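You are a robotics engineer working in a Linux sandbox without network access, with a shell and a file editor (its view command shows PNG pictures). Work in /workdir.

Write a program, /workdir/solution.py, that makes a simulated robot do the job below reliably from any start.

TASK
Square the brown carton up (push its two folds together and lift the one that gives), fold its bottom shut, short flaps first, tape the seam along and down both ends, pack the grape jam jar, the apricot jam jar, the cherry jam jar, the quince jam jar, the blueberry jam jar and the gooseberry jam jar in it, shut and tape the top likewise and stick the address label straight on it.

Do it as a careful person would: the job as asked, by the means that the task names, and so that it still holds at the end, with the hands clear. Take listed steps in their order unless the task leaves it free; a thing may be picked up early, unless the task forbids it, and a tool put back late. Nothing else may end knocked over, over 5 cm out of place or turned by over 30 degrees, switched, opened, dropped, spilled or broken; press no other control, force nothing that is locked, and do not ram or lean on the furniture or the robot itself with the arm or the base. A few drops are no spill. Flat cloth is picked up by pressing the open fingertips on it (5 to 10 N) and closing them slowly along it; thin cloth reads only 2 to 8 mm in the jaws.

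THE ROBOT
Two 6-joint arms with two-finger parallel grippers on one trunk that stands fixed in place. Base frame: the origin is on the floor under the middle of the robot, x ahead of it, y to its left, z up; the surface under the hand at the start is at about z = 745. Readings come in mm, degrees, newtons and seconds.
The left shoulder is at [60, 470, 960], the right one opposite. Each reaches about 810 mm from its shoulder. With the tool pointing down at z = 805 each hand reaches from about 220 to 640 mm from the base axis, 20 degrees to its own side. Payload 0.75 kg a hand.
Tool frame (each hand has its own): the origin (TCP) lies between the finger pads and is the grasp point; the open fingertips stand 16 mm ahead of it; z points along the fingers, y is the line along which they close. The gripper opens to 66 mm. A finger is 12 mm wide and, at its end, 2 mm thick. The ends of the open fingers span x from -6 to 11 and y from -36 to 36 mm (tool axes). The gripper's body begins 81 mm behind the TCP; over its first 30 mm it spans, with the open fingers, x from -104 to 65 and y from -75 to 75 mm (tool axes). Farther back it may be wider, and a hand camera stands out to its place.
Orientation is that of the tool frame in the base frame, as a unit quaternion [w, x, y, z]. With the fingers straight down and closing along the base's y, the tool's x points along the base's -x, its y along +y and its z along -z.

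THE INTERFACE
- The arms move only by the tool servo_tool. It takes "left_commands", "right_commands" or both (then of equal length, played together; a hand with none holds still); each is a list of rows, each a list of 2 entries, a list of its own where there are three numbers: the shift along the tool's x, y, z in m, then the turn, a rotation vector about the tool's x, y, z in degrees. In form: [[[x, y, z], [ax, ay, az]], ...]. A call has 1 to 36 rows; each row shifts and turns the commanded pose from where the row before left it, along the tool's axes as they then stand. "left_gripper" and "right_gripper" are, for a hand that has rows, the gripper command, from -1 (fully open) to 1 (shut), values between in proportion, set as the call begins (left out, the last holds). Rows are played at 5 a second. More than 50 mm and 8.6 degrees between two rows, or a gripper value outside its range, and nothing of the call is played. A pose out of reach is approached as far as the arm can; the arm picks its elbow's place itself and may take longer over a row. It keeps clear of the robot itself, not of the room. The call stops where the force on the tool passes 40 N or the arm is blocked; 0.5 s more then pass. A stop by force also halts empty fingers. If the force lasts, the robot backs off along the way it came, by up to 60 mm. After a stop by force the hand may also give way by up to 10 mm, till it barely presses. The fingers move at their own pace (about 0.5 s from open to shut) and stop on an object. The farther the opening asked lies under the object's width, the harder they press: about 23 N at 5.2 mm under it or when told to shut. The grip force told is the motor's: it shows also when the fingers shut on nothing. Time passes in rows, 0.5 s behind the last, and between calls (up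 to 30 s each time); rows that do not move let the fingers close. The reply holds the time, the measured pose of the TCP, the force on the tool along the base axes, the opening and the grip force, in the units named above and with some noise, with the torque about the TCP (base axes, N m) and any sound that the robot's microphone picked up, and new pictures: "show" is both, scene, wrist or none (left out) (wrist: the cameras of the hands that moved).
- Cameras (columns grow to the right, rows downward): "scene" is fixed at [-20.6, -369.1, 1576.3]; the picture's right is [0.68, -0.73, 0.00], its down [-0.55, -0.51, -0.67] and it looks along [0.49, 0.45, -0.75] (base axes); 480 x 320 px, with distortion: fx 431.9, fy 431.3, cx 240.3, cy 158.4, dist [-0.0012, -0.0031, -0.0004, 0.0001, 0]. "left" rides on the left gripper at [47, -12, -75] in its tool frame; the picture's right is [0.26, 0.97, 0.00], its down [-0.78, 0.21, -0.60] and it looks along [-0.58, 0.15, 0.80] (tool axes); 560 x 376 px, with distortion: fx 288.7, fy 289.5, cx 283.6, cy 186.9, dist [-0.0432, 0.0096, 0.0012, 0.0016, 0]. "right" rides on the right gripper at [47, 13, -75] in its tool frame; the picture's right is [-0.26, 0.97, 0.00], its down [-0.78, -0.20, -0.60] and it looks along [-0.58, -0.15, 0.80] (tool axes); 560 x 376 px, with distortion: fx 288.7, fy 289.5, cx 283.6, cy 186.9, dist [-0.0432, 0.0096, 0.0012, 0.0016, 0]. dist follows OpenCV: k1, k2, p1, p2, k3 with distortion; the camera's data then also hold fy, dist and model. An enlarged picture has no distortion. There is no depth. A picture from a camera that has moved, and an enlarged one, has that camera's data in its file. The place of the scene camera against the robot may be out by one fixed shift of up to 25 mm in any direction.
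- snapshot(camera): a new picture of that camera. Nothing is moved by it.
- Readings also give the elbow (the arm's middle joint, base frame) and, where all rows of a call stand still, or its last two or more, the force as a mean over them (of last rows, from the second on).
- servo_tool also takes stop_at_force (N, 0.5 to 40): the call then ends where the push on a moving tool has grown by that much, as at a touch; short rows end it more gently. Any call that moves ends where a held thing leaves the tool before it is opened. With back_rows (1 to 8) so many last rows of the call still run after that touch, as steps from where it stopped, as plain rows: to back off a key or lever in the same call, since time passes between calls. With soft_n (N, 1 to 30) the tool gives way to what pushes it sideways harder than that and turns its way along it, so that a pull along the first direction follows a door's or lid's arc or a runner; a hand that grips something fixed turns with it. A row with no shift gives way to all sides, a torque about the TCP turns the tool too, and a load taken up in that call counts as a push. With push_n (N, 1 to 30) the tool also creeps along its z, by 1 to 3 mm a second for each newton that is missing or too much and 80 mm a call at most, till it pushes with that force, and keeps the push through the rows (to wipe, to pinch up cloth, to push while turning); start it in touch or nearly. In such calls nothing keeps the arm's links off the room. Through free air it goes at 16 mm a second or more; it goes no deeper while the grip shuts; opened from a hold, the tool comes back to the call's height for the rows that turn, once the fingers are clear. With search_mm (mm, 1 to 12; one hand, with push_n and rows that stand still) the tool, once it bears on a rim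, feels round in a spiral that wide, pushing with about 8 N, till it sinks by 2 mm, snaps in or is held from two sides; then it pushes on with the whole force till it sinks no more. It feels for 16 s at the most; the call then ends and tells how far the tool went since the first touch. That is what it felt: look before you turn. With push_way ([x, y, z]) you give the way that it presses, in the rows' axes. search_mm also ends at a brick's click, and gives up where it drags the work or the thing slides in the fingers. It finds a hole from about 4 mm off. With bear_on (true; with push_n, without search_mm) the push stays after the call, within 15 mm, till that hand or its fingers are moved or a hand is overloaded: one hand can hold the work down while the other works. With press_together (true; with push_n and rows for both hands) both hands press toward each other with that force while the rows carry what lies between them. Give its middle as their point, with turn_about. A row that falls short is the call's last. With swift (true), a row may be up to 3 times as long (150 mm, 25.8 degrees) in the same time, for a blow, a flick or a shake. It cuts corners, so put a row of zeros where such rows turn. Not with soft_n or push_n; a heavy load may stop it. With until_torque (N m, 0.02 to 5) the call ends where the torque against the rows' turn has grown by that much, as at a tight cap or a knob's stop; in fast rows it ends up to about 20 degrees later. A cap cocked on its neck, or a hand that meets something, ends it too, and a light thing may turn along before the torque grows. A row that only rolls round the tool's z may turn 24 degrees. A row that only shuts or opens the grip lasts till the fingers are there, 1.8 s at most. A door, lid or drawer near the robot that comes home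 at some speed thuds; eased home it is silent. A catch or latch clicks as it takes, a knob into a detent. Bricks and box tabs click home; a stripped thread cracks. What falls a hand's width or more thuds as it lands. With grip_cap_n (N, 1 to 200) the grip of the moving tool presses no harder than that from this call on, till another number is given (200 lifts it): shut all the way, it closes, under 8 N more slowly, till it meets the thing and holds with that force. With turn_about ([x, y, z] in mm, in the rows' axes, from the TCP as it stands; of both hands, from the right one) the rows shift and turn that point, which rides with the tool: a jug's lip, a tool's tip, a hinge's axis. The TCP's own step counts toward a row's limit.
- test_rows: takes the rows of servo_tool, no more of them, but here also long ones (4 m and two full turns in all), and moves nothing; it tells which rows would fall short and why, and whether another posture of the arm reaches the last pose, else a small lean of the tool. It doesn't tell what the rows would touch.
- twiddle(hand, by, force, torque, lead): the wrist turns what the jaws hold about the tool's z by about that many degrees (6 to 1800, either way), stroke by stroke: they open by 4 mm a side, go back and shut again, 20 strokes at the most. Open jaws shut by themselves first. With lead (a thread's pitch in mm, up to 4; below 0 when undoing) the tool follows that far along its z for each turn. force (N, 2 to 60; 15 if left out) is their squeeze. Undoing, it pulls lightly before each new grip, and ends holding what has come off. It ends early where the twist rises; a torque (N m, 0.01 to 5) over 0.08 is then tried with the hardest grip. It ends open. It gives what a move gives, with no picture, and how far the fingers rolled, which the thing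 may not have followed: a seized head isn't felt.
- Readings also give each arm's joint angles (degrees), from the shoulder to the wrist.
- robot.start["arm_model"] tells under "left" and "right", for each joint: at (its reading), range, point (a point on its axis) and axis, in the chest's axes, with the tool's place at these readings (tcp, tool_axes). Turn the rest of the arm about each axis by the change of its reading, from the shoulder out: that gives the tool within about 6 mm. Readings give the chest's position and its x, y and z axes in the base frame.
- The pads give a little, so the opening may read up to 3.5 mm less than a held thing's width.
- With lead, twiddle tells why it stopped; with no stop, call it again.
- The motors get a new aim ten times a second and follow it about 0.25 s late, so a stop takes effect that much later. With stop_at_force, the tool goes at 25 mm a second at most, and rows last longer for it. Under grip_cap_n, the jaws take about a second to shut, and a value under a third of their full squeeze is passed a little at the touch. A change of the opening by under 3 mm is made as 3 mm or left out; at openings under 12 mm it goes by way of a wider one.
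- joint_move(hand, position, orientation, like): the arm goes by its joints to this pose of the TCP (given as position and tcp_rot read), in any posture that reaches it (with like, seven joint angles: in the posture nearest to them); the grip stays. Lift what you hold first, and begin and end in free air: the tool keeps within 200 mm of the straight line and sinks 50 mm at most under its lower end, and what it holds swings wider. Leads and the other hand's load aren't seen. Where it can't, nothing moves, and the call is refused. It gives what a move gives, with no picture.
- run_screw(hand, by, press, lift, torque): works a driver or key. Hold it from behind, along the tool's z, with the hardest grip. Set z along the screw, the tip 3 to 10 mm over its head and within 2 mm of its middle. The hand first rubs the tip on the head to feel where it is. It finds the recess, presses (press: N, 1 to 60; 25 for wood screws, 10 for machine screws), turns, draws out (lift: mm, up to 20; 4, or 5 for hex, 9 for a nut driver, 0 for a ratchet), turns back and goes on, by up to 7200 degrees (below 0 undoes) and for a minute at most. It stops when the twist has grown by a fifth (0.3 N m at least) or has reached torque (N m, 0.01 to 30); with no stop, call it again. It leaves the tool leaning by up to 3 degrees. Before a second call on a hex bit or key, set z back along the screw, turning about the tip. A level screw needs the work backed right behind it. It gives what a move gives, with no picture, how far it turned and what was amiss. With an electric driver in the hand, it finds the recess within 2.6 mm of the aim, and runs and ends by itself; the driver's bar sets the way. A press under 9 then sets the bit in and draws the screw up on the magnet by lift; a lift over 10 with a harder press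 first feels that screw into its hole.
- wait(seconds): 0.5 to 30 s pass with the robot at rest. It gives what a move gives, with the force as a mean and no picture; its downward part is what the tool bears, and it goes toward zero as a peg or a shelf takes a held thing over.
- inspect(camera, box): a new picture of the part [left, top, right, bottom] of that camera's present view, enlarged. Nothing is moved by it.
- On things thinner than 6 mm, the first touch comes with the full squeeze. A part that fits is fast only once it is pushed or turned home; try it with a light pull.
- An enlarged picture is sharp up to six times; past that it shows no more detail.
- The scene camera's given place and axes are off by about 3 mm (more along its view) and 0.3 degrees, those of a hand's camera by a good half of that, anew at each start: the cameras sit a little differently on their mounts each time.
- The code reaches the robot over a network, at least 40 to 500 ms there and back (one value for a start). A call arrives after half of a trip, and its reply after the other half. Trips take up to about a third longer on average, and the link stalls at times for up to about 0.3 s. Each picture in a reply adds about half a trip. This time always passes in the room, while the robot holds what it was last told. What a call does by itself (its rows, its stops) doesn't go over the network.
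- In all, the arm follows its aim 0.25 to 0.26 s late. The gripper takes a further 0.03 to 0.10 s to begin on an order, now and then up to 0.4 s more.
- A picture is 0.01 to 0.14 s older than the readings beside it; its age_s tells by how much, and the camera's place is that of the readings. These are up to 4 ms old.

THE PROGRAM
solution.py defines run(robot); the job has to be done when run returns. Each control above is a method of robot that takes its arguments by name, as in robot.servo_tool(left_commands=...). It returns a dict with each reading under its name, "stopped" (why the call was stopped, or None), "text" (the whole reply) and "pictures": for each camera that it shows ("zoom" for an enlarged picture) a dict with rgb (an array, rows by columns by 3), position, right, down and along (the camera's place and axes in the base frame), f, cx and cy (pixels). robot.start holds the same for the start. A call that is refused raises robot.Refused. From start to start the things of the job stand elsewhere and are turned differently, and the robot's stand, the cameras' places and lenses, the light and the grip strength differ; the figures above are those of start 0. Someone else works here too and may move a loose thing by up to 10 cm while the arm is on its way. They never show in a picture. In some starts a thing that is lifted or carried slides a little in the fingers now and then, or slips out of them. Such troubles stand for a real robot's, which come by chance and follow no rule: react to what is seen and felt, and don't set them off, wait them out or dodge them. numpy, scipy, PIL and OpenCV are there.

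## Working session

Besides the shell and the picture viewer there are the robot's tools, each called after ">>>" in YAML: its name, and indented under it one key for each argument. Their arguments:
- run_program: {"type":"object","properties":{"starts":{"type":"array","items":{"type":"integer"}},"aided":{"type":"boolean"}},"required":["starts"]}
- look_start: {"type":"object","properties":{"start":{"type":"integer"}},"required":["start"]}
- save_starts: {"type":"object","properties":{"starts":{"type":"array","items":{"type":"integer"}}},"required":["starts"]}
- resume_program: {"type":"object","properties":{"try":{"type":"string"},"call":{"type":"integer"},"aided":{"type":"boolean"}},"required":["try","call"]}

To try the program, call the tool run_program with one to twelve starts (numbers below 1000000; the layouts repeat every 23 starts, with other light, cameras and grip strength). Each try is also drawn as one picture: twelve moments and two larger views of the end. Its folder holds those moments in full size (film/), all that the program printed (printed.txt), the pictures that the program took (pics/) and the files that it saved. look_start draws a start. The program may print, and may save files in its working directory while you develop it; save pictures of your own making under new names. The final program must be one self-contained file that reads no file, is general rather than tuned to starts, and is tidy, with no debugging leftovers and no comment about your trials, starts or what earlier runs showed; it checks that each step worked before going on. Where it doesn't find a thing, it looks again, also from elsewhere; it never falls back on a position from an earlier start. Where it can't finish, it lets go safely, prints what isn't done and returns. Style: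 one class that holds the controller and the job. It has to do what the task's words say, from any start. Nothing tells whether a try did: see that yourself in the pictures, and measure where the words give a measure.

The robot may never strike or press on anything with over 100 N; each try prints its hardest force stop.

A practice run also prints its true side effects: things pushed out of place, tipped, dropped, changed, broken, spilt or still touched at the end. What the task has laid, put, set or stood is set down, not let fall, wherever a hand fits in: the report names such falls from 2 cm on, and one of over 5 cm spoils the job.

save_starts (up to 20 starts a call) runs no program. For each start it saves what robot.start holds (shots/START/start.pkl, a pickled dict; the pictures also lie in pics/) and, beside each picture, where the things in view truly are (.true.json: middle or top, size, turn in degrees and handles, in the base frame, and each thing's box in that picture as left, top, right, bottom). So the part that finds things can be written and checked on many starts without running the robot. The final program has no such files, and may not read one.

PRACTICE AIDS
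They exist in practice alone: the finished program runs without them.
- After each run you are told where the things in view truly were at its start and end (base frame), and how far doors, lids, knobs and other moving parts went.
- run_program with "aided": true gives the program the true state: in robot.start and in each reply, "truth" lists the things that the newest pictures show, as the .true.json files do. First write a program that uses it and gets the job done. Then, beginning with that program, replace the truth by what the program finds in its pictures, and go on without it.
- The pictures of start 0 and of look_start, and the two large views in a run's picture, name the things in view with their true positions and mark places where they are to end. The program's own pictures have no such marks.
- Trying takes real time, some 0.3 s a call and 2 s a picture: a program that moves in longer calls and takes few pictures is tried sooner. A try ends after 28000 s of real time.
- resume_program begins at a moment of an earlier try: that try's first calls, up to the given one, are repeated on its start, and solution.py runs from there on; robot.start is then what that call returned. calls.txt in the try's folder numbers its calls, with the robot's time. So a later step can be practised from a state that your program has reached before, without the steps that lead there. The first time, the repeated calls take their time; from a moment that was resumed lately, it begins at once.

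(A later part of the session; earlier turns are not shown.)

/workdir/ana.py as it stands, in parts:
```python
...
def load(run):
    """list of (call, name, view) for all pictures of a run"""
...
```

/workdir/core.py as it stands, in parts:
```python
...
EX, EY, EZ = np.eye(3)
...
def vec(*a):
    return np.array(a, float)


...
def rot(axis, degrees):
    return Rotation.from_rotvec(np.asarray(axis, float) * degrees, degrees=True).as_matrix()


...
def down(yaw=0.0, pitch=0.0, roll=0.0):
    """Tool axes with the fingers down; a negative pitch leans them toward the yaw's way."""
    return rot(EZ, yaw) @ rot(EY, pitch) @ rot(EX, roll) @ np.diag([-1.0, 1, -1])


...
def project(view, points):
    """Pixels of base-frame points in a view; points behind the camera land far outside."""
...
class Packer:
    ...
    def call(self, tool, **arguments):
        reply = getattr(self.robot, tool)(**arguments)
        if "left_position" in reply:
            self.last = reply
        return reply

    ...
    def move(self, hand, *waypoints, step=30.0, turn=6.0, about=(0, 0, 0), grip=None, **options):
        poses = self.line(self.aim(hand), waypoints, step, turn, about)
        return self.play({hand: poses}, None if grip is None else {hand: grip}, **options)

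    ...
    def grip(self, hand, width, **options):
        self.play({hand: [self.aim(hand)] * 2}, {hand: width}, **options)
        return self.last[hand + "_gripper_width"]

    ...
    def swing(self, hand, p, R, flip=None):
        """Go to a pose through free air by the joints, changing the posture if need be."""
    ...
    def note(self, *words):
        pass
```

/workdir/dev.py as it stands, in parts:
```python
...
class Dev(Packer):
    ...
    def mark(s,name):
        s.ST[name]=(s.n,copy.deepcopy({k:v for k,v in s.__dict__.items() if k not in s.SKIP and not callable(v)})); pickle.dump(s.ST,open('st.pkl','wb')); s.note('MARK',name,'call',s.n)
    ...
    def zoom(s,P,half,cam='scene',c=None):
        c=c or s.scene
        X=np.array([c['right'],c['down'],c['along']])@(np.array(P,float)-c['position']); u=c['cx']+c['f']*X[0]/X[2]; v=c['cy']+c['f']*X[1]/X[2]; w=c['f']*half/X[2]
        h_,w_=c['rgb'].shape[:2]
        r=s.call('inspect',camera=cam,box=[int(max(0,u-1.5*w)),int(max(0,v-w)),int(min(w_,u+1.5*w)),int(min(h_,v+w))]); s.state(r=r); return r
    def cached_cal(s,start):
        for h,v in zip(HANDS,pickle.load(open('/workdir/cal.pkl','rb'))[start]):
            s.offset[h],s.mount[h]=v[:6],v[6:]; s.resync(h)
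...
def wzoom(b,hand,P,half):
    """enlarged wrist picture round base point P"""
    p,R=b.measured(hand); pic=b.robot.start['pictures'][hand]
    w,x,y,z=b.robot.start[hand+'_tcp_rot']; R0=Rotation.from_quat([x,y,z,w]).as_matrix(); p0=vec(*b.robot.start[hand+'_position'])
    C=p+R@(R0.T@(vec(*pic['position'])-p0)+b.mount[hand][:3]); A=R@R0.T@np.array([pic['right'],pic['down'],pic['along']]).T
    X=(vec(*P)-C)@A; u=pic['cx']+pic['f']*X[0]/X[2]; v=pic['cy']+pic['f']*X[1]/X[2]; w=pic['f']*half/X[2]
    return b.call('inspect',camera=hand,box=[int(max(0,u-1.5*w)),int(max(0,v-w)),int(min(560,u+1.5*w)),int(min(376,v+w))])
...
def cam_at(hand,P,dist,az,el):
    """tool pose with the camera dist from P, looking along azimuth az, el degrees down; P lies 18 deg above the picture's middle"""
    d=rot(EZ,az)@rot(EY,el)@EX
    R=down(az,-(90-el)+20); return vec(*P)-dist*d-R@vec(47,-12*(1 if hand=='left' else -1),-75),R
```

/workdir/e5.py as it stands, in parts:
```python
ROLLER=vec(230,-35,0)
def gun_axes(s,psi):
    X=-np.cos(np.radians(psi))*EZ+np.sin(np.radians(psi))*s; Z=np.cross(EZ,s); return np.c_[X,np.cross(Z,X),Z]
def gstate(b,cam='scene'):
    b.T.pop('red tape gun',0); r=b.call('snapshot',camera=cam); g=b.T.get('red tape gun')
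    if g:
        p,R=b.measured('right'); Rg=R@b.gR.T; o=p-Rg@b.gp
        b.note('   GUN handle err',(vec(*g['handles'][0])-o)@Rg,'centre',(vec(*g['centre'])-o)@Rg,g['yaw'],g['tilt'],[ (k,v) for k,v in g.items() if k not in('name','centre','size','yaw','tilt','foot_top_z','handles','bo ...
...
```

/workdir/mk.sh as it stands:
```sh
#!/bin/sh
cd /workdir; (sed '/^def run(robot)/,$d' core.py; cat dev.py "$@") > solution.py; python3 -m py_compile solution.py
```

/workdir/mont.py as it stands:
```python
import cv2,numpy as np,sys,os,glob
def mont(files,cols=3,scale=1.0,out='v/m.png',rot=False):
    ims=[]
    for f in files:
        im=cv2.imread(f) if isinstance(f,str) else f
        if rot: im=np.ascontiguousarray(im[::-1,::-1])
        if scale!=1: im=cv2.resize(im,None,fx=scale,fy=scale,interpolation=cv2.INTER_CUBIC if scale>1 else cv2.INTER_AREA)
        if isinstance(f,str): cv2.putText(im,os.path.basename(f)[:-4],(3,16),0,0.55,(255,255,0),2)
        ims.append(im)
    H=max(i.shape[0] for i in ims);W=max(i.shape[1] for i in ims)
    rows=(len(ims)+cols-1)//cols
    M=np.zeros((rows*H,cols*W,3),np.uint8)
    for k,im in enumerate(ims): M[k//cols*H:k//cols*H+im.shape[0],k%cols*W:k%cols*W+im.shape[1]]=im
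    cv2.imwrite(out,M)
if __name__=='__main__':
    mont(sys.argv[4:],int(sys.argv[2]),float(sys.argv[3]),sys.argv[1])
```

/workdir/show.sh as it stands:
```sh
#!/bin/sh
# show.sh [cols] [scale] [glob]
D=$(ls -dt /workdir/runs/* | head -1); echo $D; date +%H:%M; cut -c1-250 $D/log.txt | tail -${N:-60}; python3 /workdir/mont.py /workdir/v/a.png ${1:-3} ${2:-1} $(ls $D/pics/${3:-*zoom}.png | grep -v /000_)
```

View /workdir/v/a.png

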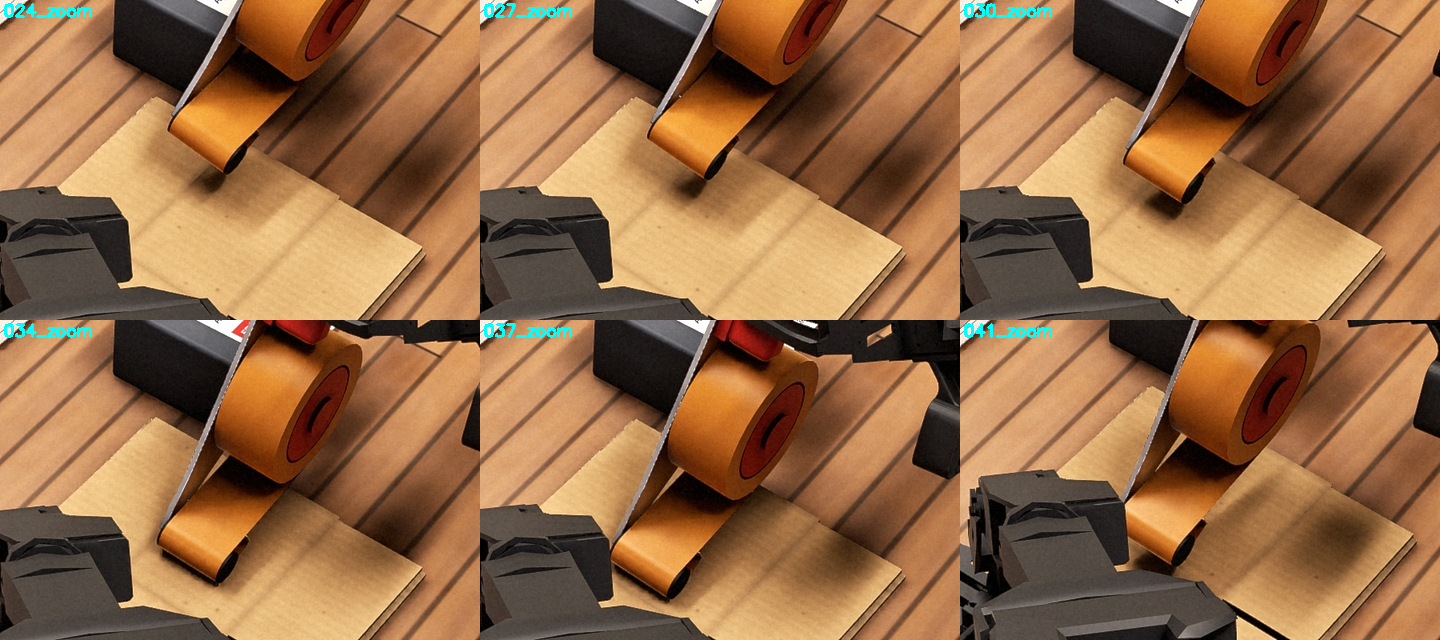

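```bash
cd /workdir && python3 - <<'EOF'
s=open('e5.py').read()
head=s[:s.index('def job')]
open('gun.py','w').write(head)
EOF
cat > e6.py <<'EOF'
RESUME=('017_start19','l')
def job(b):
    b.gR=rot(EY,-3.5)@b.gR; b.gp=b.gp+vec(4,2,0)
    pose=lambda o,Rg:(o+Rg@b.gp,Rg@b.gR)
    at=lambda P,Rg:pose(P-Rg@ROLLER,Rg)
    s=EY; Rg=gun_axes(s,20)
    b.move('right',at(vec(390,-50,800),Rg),step=10); gstate(b,'right')
    for z in (770,760,750):
        b.move('right',at(vec(390,-50,z),Rg),step=3); b.zoom((400,-50,780),70); gstate(b,'right')
    for y in (-30,0):
        b.move('right',at(vec(390,y,752),Rg),step=3); b.zoom((400,-30,780),70); gstate(b,'right')
    b.mark('m')
    b.move('right',at(vec(390,10,810),Rg),step=5); b.zoom((400,-20,780),70); gstate(b,'right')
    b.mark('n')
EOF
./mk.sh gun.py e6.py
```

```text
(no output)
```

>>> resume_program:
  try: "017_start19"
  call: 34
  aided: true

```text
start 19: the program ran to its end; ended at 92 s after 20 calls; force stops 0; side effects: jam carton back is still touched; jam tape gun is still touched; picture: runs/018_start19/film.png
truly, at the start (base frame, mm): grape jam jar middle [599.0, 369.0, 783.0], turned 124.0 degrees; brown carton inside top [440.0, -54.0, 818.0], turned 89.0 degrees; apricot jam jar middle [559.0, 449.0, 783.0], turned 102.0 degrees; cherry jam jar middle [520.0, 330.0, 783.0], turned 136.0 degrees; quince jam jar middle [480.0, 410.0, 783.0], turned 111.0 degrees; blueberry jam jar middle [441.0, 291.0, 783.0], turned 116.0 degrees; gooseberry jam jar middle [401.0, 371.0, 783.0], turned 128.0 degrees; address label middle [484.0, -235.0, 820.0], turned -90.0 degrees; brown carton back top flap middle [317.0, 88.0, 756.0], turned to 0.0 degrees (shut 90.0, open 0.0); brown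 carton front top flap middle [314.0, -51.0, 747.0], turned to 0.0 degrees (shut 90.0, open 0.0); brown carton back wall middle [401.0, 87.0, 756.0], turned to 178.0 degrees (shut 90.0, open 0.0); brown carton left top flap middle [317.0, -82.0, 753.0], turned to 0.0 degrees (shut 90.0, open 0.0); brown carton left wall middle [397.0, -83.0, 753.0], turned to 2.0 degrees (shut 90.0, open 0.0); brown carton right wall middle [401.0, 117.0, 749.0], turned to 2.0 degrees (shut 90.0, open 0.0); brown carton back bottom flap middle [484.0, 85.0, 756.0], turned to 0.0 degrees (shut 90.0, open 0.0); brown carton front bottom flap middle [481.0, -55.0, 747.0], turned to 0.0 degrees (shut 90.0, open 0.0)
truly, at the end (base frame, mm): grape jam jar middle [599.0, 369.0, 783.0], turned 124.0 degrees; apricot jam jar middle [559.0, 449.0, 783.0], turned 102.0 degrees; cherry jam jar middle [520.0, 330.0, 783.0], turned 136.0 degrees; quince jam jar middle [480.0, 410.0, 783.0], turned 111.0 degrees; blueberry jam jar middle [441.0, 291.0, 783.0], turned 116.0 degrees; gooseberry jam jar middle [401.0, 371.0, 783.0], turned 128.0 degrees; address label middle [484.0, -235.0, 820.0], turned -90.0 degrees; brown carton right wall middle [401.0, 117.0, 749.0], turned to 2.0 degrees (shut 90.0, open 0.0); brown carton back wall middle [401.0, 86.0, 755.0], turned to 178.0 degrees (shut 90.0, open 0.0); red tape gun middle [392.0, -87.0, 912.0], turned 89.0 degrees; brown carton right bottom flap middle [481.0, 115.0, 749.0], turned to -0.0 degrees (shut 90.0, open 0.0); brown carton back top flap middle [317.0, 88.0, 755.0], turned to 0.0 degrees (shut 90.0, open 0.0); brown carton back bottom flap middle [484.0, 85.0, 755.0], turned to 0.0 degrees (shut 90.0, open 0.0); brown carton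 left wall middle [397.0, -84.0, 753.0], turned to 2.0 degrees (shut 90.0, open 0.0); brown carton front top flap middle [314.0, -52.0, 747.0], turned to 0.0 degrees (shut 90.0, open 0.0); brown carton front bottom flap middle [482.0, -55.0, 747.0], turned to 0.0 degrees (shut 90.0, open 0.0)
truly, parts that move: brown carton back top flap turns from 90 (shut) to 0 (open) degrees: 0 at the start, 0 to 0 on the way, 0 at the end; brown carton front top flap turns from 90 (shut) to 0 (open) degrees: 0 at the start, 0 to 0 on the way, 0 at the end; brown carton back wall turns from 90 (shut) to 0 (open) degrees: 178 at the start, 178 to 178 on the way, 178 at the end; brown carton left top flap turns from 90 (shut) to 0 (open) degrees: 0 at the start, 0 to 0 on the way, 0 at the end; brown carton left wall turns from 90 (shut) to 0 (open) degrees: 2 at the start, 2 to 2 on the way, 2 at the end; brown carton right wall turns from 90 (shut) to 0 (open) degrees: 2 at the start, 2 to 2 on the way, 2 at the end; brown carton back bottom flap turns from 90 (shut) to 0 (open) degrees: 0 at the start, 0 to 0 on the way, 0 at the end; brown carton front bottom flap turns from 90 (shut) to 0 (open) degrees: 0 at the start, 0 to 0 on the way, 0 at the end
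```

```bash
cd /workdir && ./show.sh 3 1 | grep -v STATE; ls runs/018*/pics
```

```text
/workdir/runs/018_start19
01:12
35 play t64 |r [393 -149 955] e[-1 -1 -7] r[0 1 0] F[1 4 -6] w22
   GUN handle err [-0.  -0.3 -2.6] centre [93.3 15.1 -1.8] 93.0 89 [] []
37 play t69 |r [393 -149 932] e[-1 0 0] r[1 0 -1] F[0 -2 -1] w22
   GUN handle err [-0.1 -0.6 -2.4] centre [93.3 15.7 -1.9] 91.0 90 [] []
40 play t72 |r [395 -148 927] e[1 0 5] r[2 0 -1] F[-1 -4 2] w22
   GUN handle err [-0.9  0.4 -2. ] centre [93.1 12.8 -2.4] 90.0 90 [] []
43 play t76 |r [397 -146 921] e[3 2 9] r[2 -1 -1] F[1 2 3] w22
   GUN handle err [-1.   3.3 -2.6] centre [93.8 11.2 -1.8] 89.0 90 [] []
46 play t80 |r [398 -130 920] e[4 -1 6] r[2 0 -2] F[1 0 0] w22
   GUN handle err [-1.6  2.4 -2.3] centre [93.2 10.5 -1.3] 90.0 90 [] []
49 play t85 |r [398 -100 920] e[4 -1 6] r[2 0 -1] F[-1 -2 0] w23
   GUN handle err [-1.   2.9 -2.7] centre [93.9 10.3 -0.6] 90.0 90 [] []
MARK m call 51
52 play t91 |r [394 -92 963] e[0 -3 -9] r[-1 1 0] F[1 2 -5] w22
   GUN handle err [-0.9 -0.4 -0.8] centre [93.5 14.  -3.1] 89.0 91 [] []
MARK n call 54
044_right.json
044_right.png
046_right.json
046_right.png
049_zoom.json
049_zoom.png
050_right.json
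050_right.png
052_zoom.json
052_zoom.png
053_right.json
053_right.png
056_zoom.json
056_zoom.png
057_right.json
057_right.png
059_zoom.json
059_zoom.png
060_right.json
060_right.png
063_zoom.json
063_zoom.png
064_right.json
064_right.png
067_zoom.json
067_zoom.png
068_right.json
068_right.png
```

View /workdir/v/a.png

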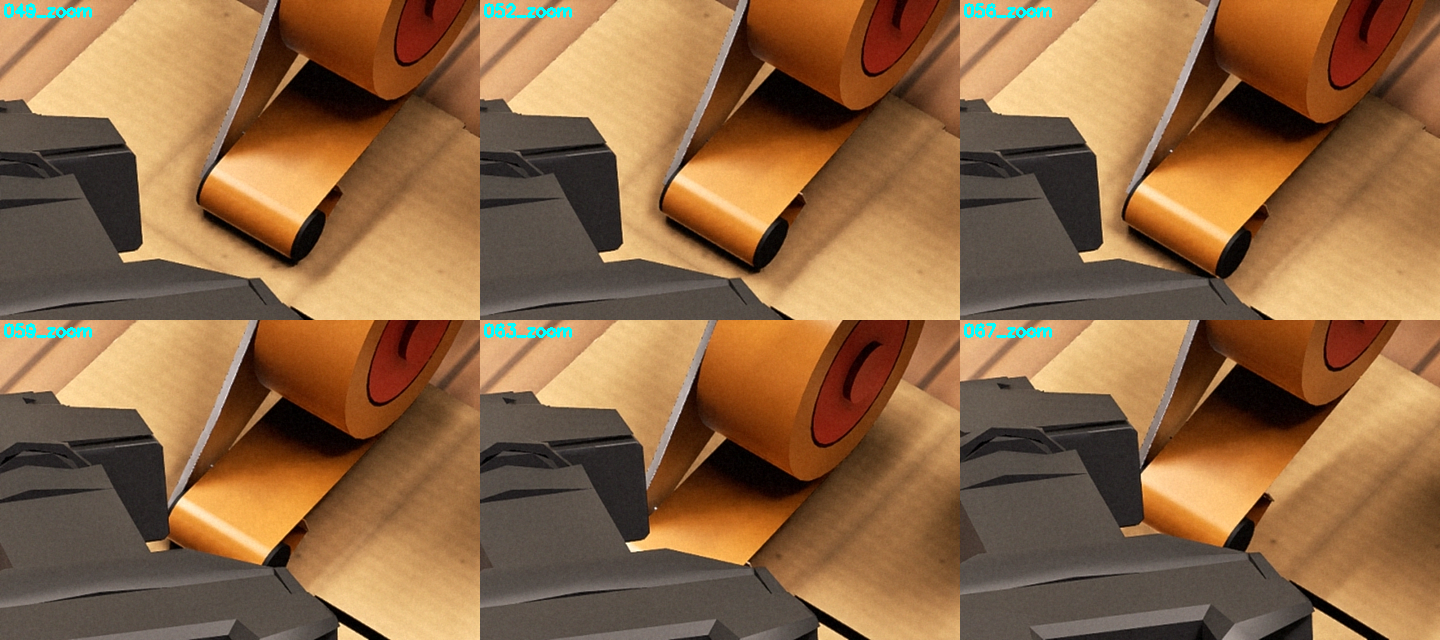

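```bash
cd /workdir && cat > e6.py <<'EOF'
RESUME=('018_start19','n')
def job(b):
    pose=lambda o,Rg:(o+Rg@b.gp,Rg@b.gR)
    at=lambda P,Rg:pose(P-Rg@ROLLER,Rg)
    s=EY
    b.move('left',(vec(330,170,830),None),(vec(330,170,772),None),step=15)
    for psi,z in ((-10,755),(-40,758),(38,752)):
        Rg=gun_axes(s,psi); y0=-110 if psi<0 else -20
        b.move('right',at(vec(380,y0,810),Rg),step=20,turn=4); gstate(b,'right')
        b.move('right',at(vec(380,y0,z),Rg),step=5); b.zoom((380,y0,780),70); gstate(b,'right')
        b.move('right',at(vec(380,y0+40,z+3),Rg),step=3)
        b.move('right',at(vec(380,y0+45,800),Rg),step=5); b.zoom((380,y0+20,780),70)
EOF
./mk.sh gun.py e6.py
```

```text
(no output)
```

>>> resume_program:
  try: "018_start19"
  call: 54
  aided: true

```text
start 19: the program ran to its end; ended at 150 s after 25 calls; force stops 0; side effects: jam tape gun is still touched; picture: runs/019_start19/film.png
truly, at the start (base frame, mm): grape jam jar middle [599.0, 369.0, 783.0], turned 124.0 degrees; brown carton inside top [440.0, -54.0, 818.0], turned 89.0 degrees; apricot jam jar middle [559.0, 449.0, 783.0], turned 102.0 degrees; cherry jam jar middle [520.0, 330.0, 783.0], turned 136.0 degrees; quince jam jar middle [480.0, 410.0, 783.0], turned 111.0 degrees; blueberry jam jar middle [441.0, 291.0, 783.0], turned 116.0 degrees; gooseberry jam jar middle [401.0, 371.0, 783.0], turned 128.0 degrees; address label middle [484.0, -235.0, 820.0], turned -90.0 degrees; brown carton back top flap middle [317.0, 88.0, 756.0], turned to 0.0 degrees (shut 90.0, open 0.0); brown carton front top flap middle [314.0, -51.0, 747.0], turned to 0.0 degrees (shut 90.0, open 0.0); brown carton back wall middle [401.0, 87.0, 756.0],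 turned to 178.0 degrees (shut 90.0, open 0.0); brown carton left top flap middle [317.0, -82.0, 753.0], turned to 0.0 degrees (shut 90.0, open 0.0); brown carton left wall middle [397.0, -83.0, 753.0], turned to 2.0 degrees (shut 90.0, open 0.0); brown carton right wall middle [401.0, 117.0, 749.0], turned to 2.0 degrees (shut 90.0, open 0.0); brown carton back bottom flap middle [484.0, 85.0, 756.0], turned to 0.0 degrees (shut 90.0, open 0.0); brown carton front bottom flap middle [481.0, -55.0, 747.0], turned to 0.0 degrees (shut 90.0, open 0.0)
truly, at the end (base frame, mm): brown carton middle [398.0, -53.0, 747.0], turned 89.0 degrees; grape jam jar middle [599.0, 369.0, 783.0], turned 124.0 degrees; brown carton inside top [440.0, -54.0, 818.0], turned 89.0 degrees; apricot jam jar middle [559.0, 449.0, 783.0], turned 102.0 degrees; cherry jam jar middle [520.0, 330.0, 783.0], turned 136.0 degrees; quince jam jar middle [480.0, 410.0, 783.0], turned 111.0 degrees; blueberry jam jar middle [441.0, 291.0, 783.0], turned 116.0 degrees; gooseberry jam jar middle [401.0, 371.0, 783.0], turned 128.0 degrees; address label middle [484.0, -235.0, 820.0], turned -90.0 degrees; red tape gun middle [379.0, -101.0, 867.0], turned 94.0 degrees; brown carton back top flap middle [316.0, 88.0, 755.0], turned to 0.4 degrees (shut 90.0, open 0.0); brown carton back wall middle [400.0, 87.0, 756.0], turned to 178.0 degrees (shut 90.0, open 0.0); brown carton left wall middle [398.0, -83.0, 753.0], turned to 2.0 degrees (shut 90.0, open 0.0); brown carton back bottom flap middle [484.0, 85.0, 756.0], turned to 0.0 degrees (shut 90.0, open 0.0); brown carton left top flap middle [318.0, -82.0, 753.0], turned to 0.0 degrees (shut 90.0, open 0.0); brown carton left bottom flap middle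 [478.0, -85.0, 753.0], turned to 0.0 degrees (shut 90.0, open 0.0)
truly, parts that move: brown carton back top flap turns from 90 (shut) to 0 (open) degrees: 0 at the start, 0 to 0.4 on the way, 0.4 at the end; brown carton front top flap turns from 90 (shut) to 0 (open) degrees: 0 at the start, 0 to 0 on the way, 0 at the end; brown carton back wall turns from 90 (shut) to 0 (open) degrees: 178 at the start, 178 to 178 on the way, 178 at the end; brown carton left top flap turns from 90 (shut) to 0 (open) degrees: 0 at the start, 0 to 0 on the way, 0 at the end; brown carton left wall turns from 90 (shut) to 0 (open) degrees: 2 at the start, 2 to 2 on the way, 2 at the end; brown carton right wall turns from 90 (shut) to 0 (open) degrees: 2 at the start, 2 to 2 on the way, 2 at the end; brown carton back bottom flap turns from 90 (shut) to 0 (open) degrees: 0 at the start, 0 to 0 on the way, 0 at the end; brown carton front bottom flap turns from 90 (shut) to 0 (open) degrees: 0 at the start, 0 to 0 on the way, 0 at the end
```

```bash
cd /workdir && ./show.sh 3 1 | grep -v STATE
```

```text
/workdir/runs/019_start19
01:15
55 play t96 |l [329 171 771] e[-1 1 -1] r[0 0 0] F[-1 0 -2] w66
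56 play t99 |r [382 -116 992] e[-2 -2 -7] r[0 1 0] F[-1 -3 -5] w22
   GUN handle err [-2.4  3.  -0. ] centre [92.6 17.6 -2.7] -87.0 90 [] []
58 play t103 |r [388 -112 957] e[4 2 13] r[1 -2 0] F[1 2 9] w22
   GUN handle err [-2.2  2.4 -2.7] centre [91.6 18.2 -0.9] -87.0 90 [] []
61 play t109 |r [389 -77 958] e[5 -3 11] r[0 -1 0] F[0 -4 4] w22
62 play t112 |r [383 -70 978] e[-1 -1 -11] r[-1 1 0] F[3 8 -5] w22
64 play t116 |r [382 -20 968] e[-2 -1 -8] r[0 1 0] F[-1 -5 -4] w22
   GUN handle err [-2.3  4.5 -2.7] centre [91.3 21.4 -0. ] -94.0 88 [] []
66 play t120 |r [384 -19 930] e[0 -1 6] r[0 0 0] F[1 5 3] w22
   GUN handle err [-2.7  4.5 -2.3] centre [91.1 20.5  0.6] -92.0 89 [] []
69 play t126 |r [386 17 930] e[2 -4 2] r[-1 0 0] F[-4 -18 0] w22
70 play t129 |r [383 24 960] e[-1 -2 -6] r[0 1 0] F[-5 -19 -6] w22
72 play t135 |r [382 -165 927] e[-2 -2 -7] r[-1 1 0] F[1 4 -6] w22
   GUN handle err [-0.6 -2.  -3.6] centre [93.2 15.  -1.2] 95.0 88 [] []
74 play t140 |r [386 -163 886] e[2 1 10] r[2 -1 0] F[-2 -5 5] w22
   GUN handle err [ 0.1 -0.2 -4.6] centre [94.3 13.  -0.3] 92.0 90 [] []
77 play t146 |r [389 -124 887] e[5 -1 8] r[1 -1 -1] F[1 0 3] w22
78 play t149 |r [383 -122 914] e[-1 -3 -10] r[-1 1 0] F[0 0 -6] w22
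```

View /workdir/v/a.png

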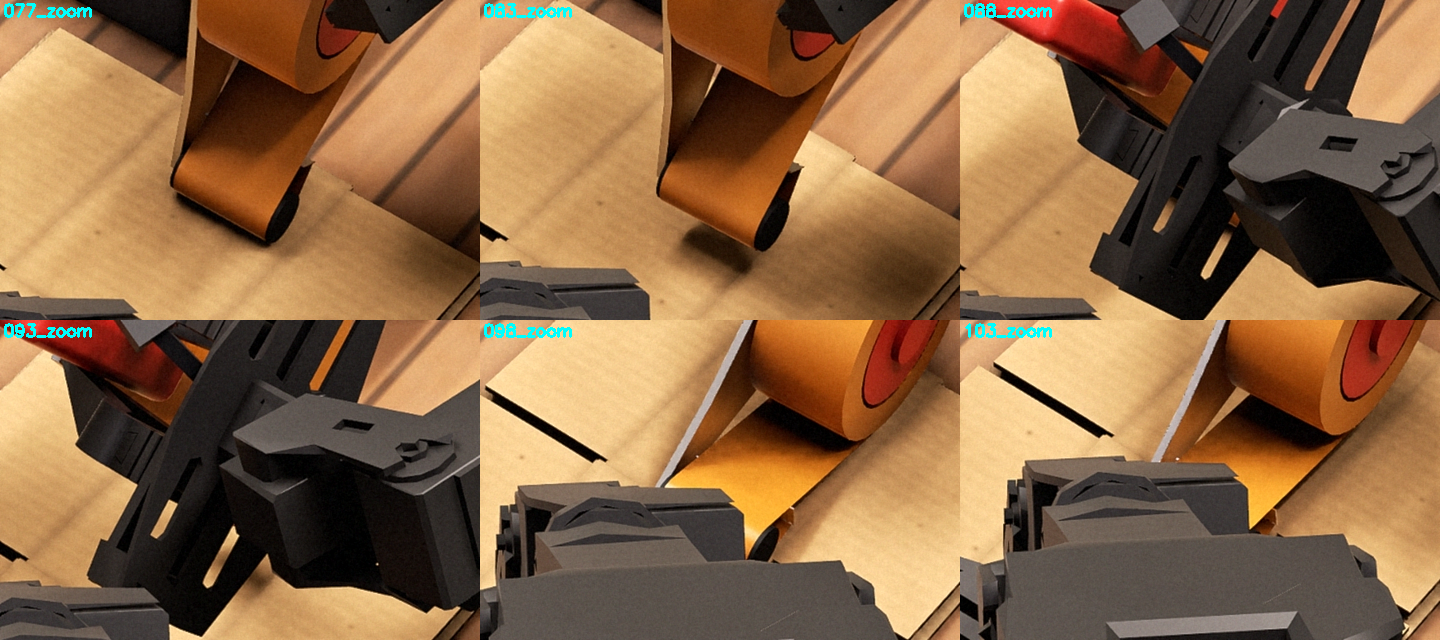

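```bash
cd /workdir
cat > e7.py <<'EOF'
def job(b):
    b.cached_cal(19)
    for P,dist,az,el in ((vec(150,-100,770),330,170,35),(vec(150,100,770),330,125,35),(vec(100,-100,770),400,180,75)):
        try:
            b.swing('right',*cam_at('right',P,dist,az,el)); b.call('snapshot',camera='right')
        except Exception as e: b.note('fail',az,el,e)
    b.swing('right',vec(260,-100,900),down(0,0))
    for x,z in ((240,800),(220,800),(200,800),(180,800),(240,770),(220,770),(200,770),(180,770),(260,765)):
        p0,R0=b.command['right']; p=vec(x,-100,z)
        r=b.call('test_rows',right_commands=[[(R0.T@(vec(x,-100,900)-p0)/1000).tolist(),[0,0,0]],[(R0.T@(p-vec(x,-100,900))/1000).tolist(),[0,0,0]]]); b.note(x,z,r['text'][:260])
EOF
./mk.sh e7.py
cat > lay.py <<'EOF'
import json,glob,numpy as np,cv2
from core import rot,EZ
def rect(c,yaw,a,b): return np.array([c[:2]+rot(EZ,yaw)[:2,:2]@[i*a/2,j*b/2] for i,j in((1,1),(-1,1),(-1,-1),(1,-1))])
def layout(s):
    T={}
    for f in glob.glob(f'/workdir/shots/{s}/pics/*.true.json'):
        for t in json.load(open(f))['things']: T[t['name']]=t
    l=T['address label']; i=T['brown carton inside']
    J=np.array([T[n+' jam jar']['centre'][:2] for n in 'grape apricot cherry quince blueberry gooseberry'.split() if n+' jam jar' in T])
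    u=np.linalg.svd(J-J.mean(0))[2][0]; by=np.degrees(np.arctan2(u[1],u[0]))
    Rl=rot(EZ,l['yaw'])[:2,:2]; Ri=rot(EZ,i['yaw'])[:2,:2]
    return dict(J=J,board=(J.mean(0),by),feeder=(np.array(l['centre'][:2])+Rl@[0,26],l['yaw']),label=(np.array(l['centre'][:2]),l['yaw']),flat=(np.array(i['top'][:2])+Ri@[70,42],i['yaw']))
if __name__=='__main__':
    im=np.full((4*290,6*270,3),255,np.uint8)
    for s in range(23):
        L=layout(s); o=np.array([s%6*270+135,s//6*290+280])
        px=lambda P:(o+np.c_[-np.atleast_2d(P)[:,1],-np.atleast_2d(P)[:,0]+100]*0.25*1.0*np.array([1,1])).astype(np.int32)
        for k,sz,col in(('board',(270,180),(0,150,200)),('feeder',(120,118),(0,0,0)),('flat',(340,240),(0,80,160)),('label',(76,114),(0,0,255))): cv2.polylines(im,[px(rect(*L[k],*sz))],True,col)
        for j in L['J']: cv2.circle(im,tuple(px(j)[0].tolist()),6,(0,150,0))
        cv2.polylines(im,[px(np.array([[160,-520],[160,520]]))],False,(120,120,120)); cv2.polylines(im,[px(np.array([[400,-520],[400,520]]))],False,(220,220,220)); cv2.polylines(im,[px(np.array([[100,0],[700,0]]))],False,(220,220,220)); cv2.putText(im,str(s),tuple((o+[-120,-140]).tolist()),0,0.6,(0,0,0))
    im=np.vstack([im[k*290+120:k*290+285] for k in range(4)])
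    cv2.imwrite('v/b.png',im)
EOF
python3 lay.py
```

```text
(no output)
```

>>> run_program:
  starts: [19]
  aided: true

```text
start 19: the program ran to its end; ended at 16 s after 16 calls; force stops 0; side effects: none; picture: runs/020_start19/film.png
truly, at the start (base frame, mm): grape jam jar middle [599.0, 369.0, 783.0], turned 124.0 degrees; brown carton inside top [440.0, -54.0, 818.0], turned 89.0 degrees; apricot jam jar middle [559.0, 449.0, 783.0], turned 102.0 degrees; cherry jam jar middle [520.0, 330.0, 783.0], turned 136.0 degrees; quince jam jar middle [480.0, 410.0, 783.0], turned 111.0 degrees; blueberry jam jar middle [441.0, 291.0, 783.0], turned 116.0 degrees; gooseberry jam jar middle [401.0, 371.0, 783.0], turned 128.0 degrees; address label middle [484.0, -235.0, 820.0], turned -90.0 degrees; brown carton back top flap middle [317.0, 88.0, 756.0], turned to 0.0 degrees (shut 90.0, open 0.0); brown carton front top flap middle [314.0, -51.0, 747.0], turned to 0.0 degrees (shut 90.0, open 0.0); brown carton back wall middle [401.0, 87.0, 756.0], turned to 178.0 degrees (shut 90.0, open 0.0); brown carton left top flap middle [317.0, -82.0, 753.0], turned to 0.0 degrees (shut 90.0, open 0.0); brown carton left wall middle [397.0, -83.0, 753.0], turned to 2.0 degrees (shut 90.0, open 0.0); brown carton right wall middle [401.0, 117.0, 749.0], turned to 2.0 degrees (shut 90.0, open 0.0); brown carton back bottom flap middle [484.0, 85.0, 756.0], turned to 0.0 degrees (shut 90.0, open 0.0); brown carton front bottom flap middle [481.0, -55.0, 747.0], turned to 0.0 degrees (shut 90.0, open 0.0)
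truly, at the end (base frame, mm): grape jam jar middle [599.0, 369.0, 783.0], turned 124.0 degrees; brown carton inside top [440.0, -54.0, 818.0], turned 89.0 degrees; apricot jam jar middle [559.0, 449.0, 783.0], turned 102.0 degrees; cherry jam jar middle [520.0, 330.0, 783.0], turned 136.0 degrees; quince jam jar middle [480.0, 410.0, 783.0], turned 111.0 degrees; blueberry jam jar middle [441.0, 291.0, 783.0], turned 116.0 degrees; gooseberry jam jar middle [401.0, 371.0, 783.0], turned 128.0 degrees; address label middle [484.0, -235.0, 820.0], turned -90.0 degrees; brown carton left top flap middle [317.0, -82.0, 753.0], turned to 0.0 degrees (shut 90.0, open 0.0); brown carton front top flap middle [314.0, -51.0, 747.0], turned to 0.0 degrees (shut 90.0, open 0.0); brown carton left wall middle [397.0, -83.0, 753.0], turned to 2.0 degrees (shut 90.0, open 0.0); brown carton back top flap middle [317.0, 88.0, 756.0], turned to 0.0 degrees (shut 90.0, open 0.0); brown carton left bottom flap middle [477.0, -85.0, 753.0], turned to 0.0 degrees (shut 90.0, open 0.0); jam jar board middle [500.0, 370.0, 750.0], turned 116.0 degrees; brown carton back wall middle [401.0, 87.0, 756.0], turned to 178.0 degrees (shut 90.0, open 0.0); brown carton front bottom flap middle [481.0, -55.0, 747.0], turned to 0.0 degrees (shut 90.0, open 0.0)
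truly, parts that move: brown carton back top flap turns from 90 (shut) to 0 (open) degrees: 0 at the start, 0 to 0 on the way, 0 at the end; brown carton front top flap turns from 90 (shut) to 0 (open) degrees: 0 at the start, 0 to 0 on the way, 0 at the end; brown carton back wall turns from 90 (shut) to 0 (open) degrees: 178 at the start, 178 to 178 on the way, 178 at the end; brown carton left top flap turns from 90 (shut) to 0 (open) degrees: 0 at the start, 0 to 0 on the way, 0 at the end; brown carton left wall turns from 90 (shut) to 0 (open) degrees: 2 at the start, 2 to 2 on the way, 2 at the end; brown carton right wall turns from 90 (shut) to 0 (open) degrees: 2 at the start, 2 to 2 on the way, 2 at the end; brown carton back bottom flap turns from 90 (shut) to 0 (open) degrees: 0 at the start, 0 to 0 on the way, 0 at the end; brown carton front bottom flap turns from 90 (shut) to 0 (open) degrees: 0 at the start, 0 to 0 on the way, 0 at the end
```

```bash
cd /workdir && ./show.sh 3 1 '*right'
```

```text
/workdir/runs/020_start19
01:18
1 swing t3 |r [339 -119 920] e[1 2 -5] r[-1 0 0] F[11 11 -1] w66
3 swing t6 |r [272 -48 922] e[4 0 -3] r[0 0 0] F[8 8 -2] w66
5 swing t9 |r [165 -88 1070] e[1 0 -7] r[-1 1 -1] F[0 0 -5] w66
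7 swing t12 |r [260 -96 907] e[0 4 7] r[1 -1 1] F[1 2 3] w66
240 800 every row is in reach
220 800 every row is in reach
200 800 every row is in reach
180 800 right hand would fall short: row 2 (row 2: the arm would meet the robot's body; short by 56.0 mm and 0.0 degrees; no clear posture reaches the last pose from here)
240 770 every row is in reach
220 770 every row is in reach
200 770 right hand would fall short: row 2 (row 2: the arm would meet the robot's body; short by 31.0 mm and 0.0 degrees; no clear posture reaches the last pose from here; it does with the tool turned by [-1.0, 15.0, 1.0] degrees about the base axes)
180 770 right hand would fall short: row 2 (row 2: the arm would meet the robot's body; short by 85.0 mm and 0.0 degrees; no clear posture reaches the last pose from here)
260 765 every row is in reach
```

View /workdir/v/a.png

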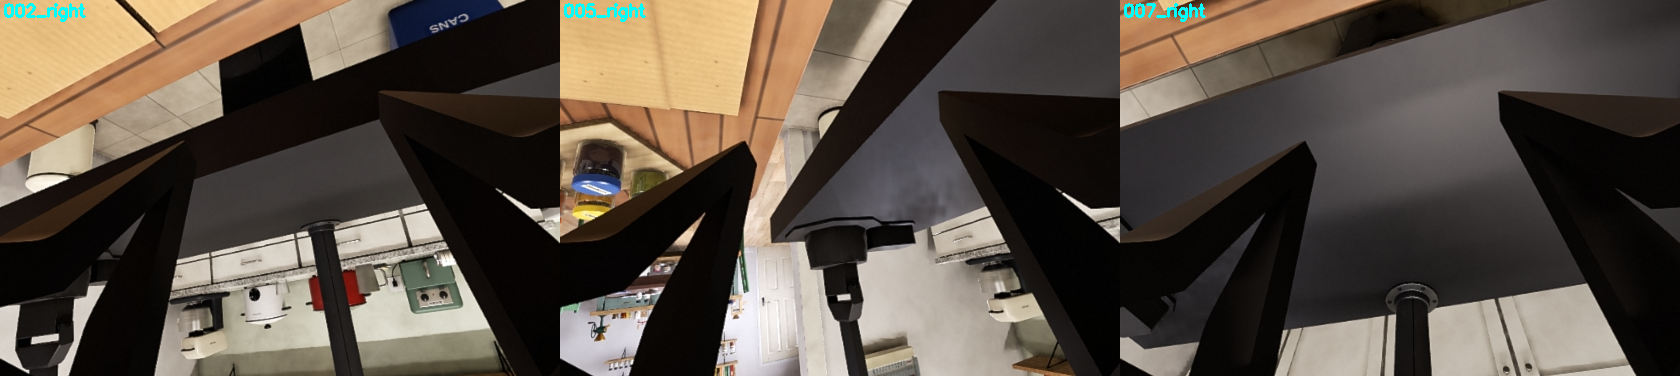

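View /workdir/v/b.png

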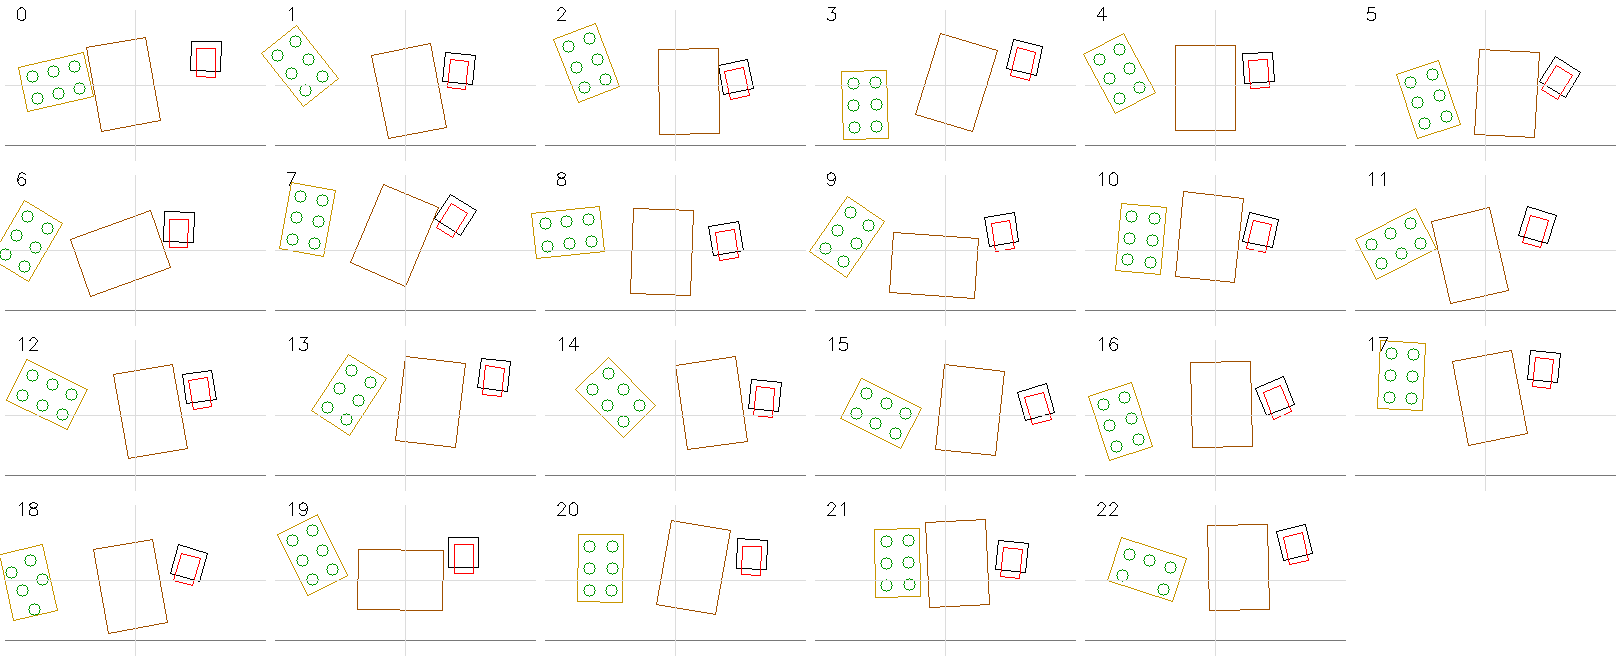

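```bash
cd /workdir && python3 - <<'EOF'
from ana import *
V=load('020')
def ray(v,u):
    x=cv2.undistortPoints(np.array([[u]],float),np.array([[v['f'],0,v['cx']],[0,v['fy'],v['cy']],[0,0,1]]),np.array(v['dist']))[0,0]
    return v['R']@vec(*x,1)
def tri(obs):
    A=[];b=[]
    for k,u in obs:
        v=V[k][2]; d=ray(v,u); n=vec(d[2],-d[0]); n/=np.linalg.norm(n); A.append(n); b.append(n@v['C'][[0,2]])
    x=np.linalg.lstsq(np.array(A),np.array(b),rcond=None)[0]; print(x,np.array(A)@x-b)
tri([(0,(280,153)),(0,(520,72)),(1,(300,130)),(1,(400,27)),(2,(100,107)),(2,(300,50))])
tri([(0,(280,98)),(0,(460,28)),(1,(290,85)),(1,(350,10))])
EOF
```

```text
[171.2 821.9] [-6.2 -4.4 10.8  4.1 -0.7 -5.4]
[190.6 782.4] [ 0.   0.4  3.6 -4. ]
```

```bash
cd /workdir && python3 - <<'EOF'
from ana import *
V=load('020')
out=[]
for k in range(3):
    v=V[k][2]; im=((v['rgb'][...,::-1]/255.)**0.5*255).astype(np.uint8).copy(); im=cv2.resize(im,None,fx=1.5,fy=1.5)
    for (x,z),c in (((150,833),(0,0,255)),((150,793),(0,255,255)),((160,833),(0,255,0))):
        for y in np.arange(-600,600,12):
            u=project(v,vec(x,y,z))*1.5
            if (vec(x,y,z)-v['C'])@v['R'][:,2]>50: cv2.circle(im,(int(u[0]),int(u[1])),1,c,-1)
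    out.append(im[:400])
cv2.imwrite('v/a.png',np.vstack([np.hstack(out[:2]),np.hstack([out[2],out[2]*0])]))
EOF
```

```text
(no output)
```

View /workdir/v/a.png

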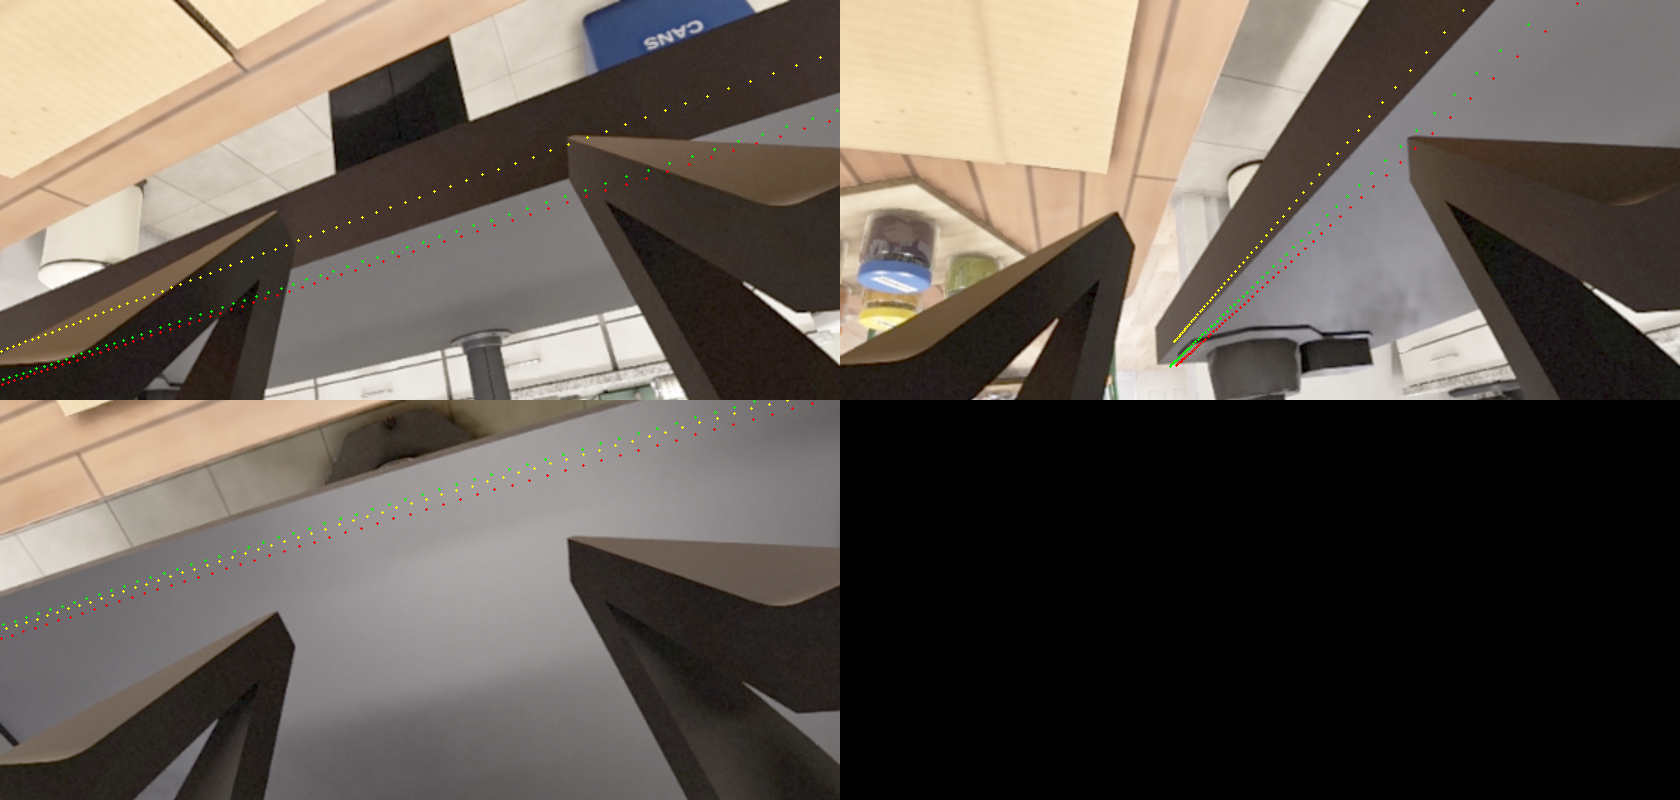

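```bash
cd /workdir
cat > e7.py <<'EOF'
def job(b):
    b.cached_cal(19)
    b.swing('right',vec(380,-170,900),down(0,0))
    b.swing('left',*cam_at('left',vec(380,-170,960),380,-90,0))
    for yaw,g in ((0,66),(90,66),(90,0)):
        b.move('right',(vec(380,-170,900),down(yaw,0)),grip=g); b.grip('right',g); wzoom(b,'left',(380,-170,975),110)
EOF
./mk.sh e7.py
```

```text
(no output)
```

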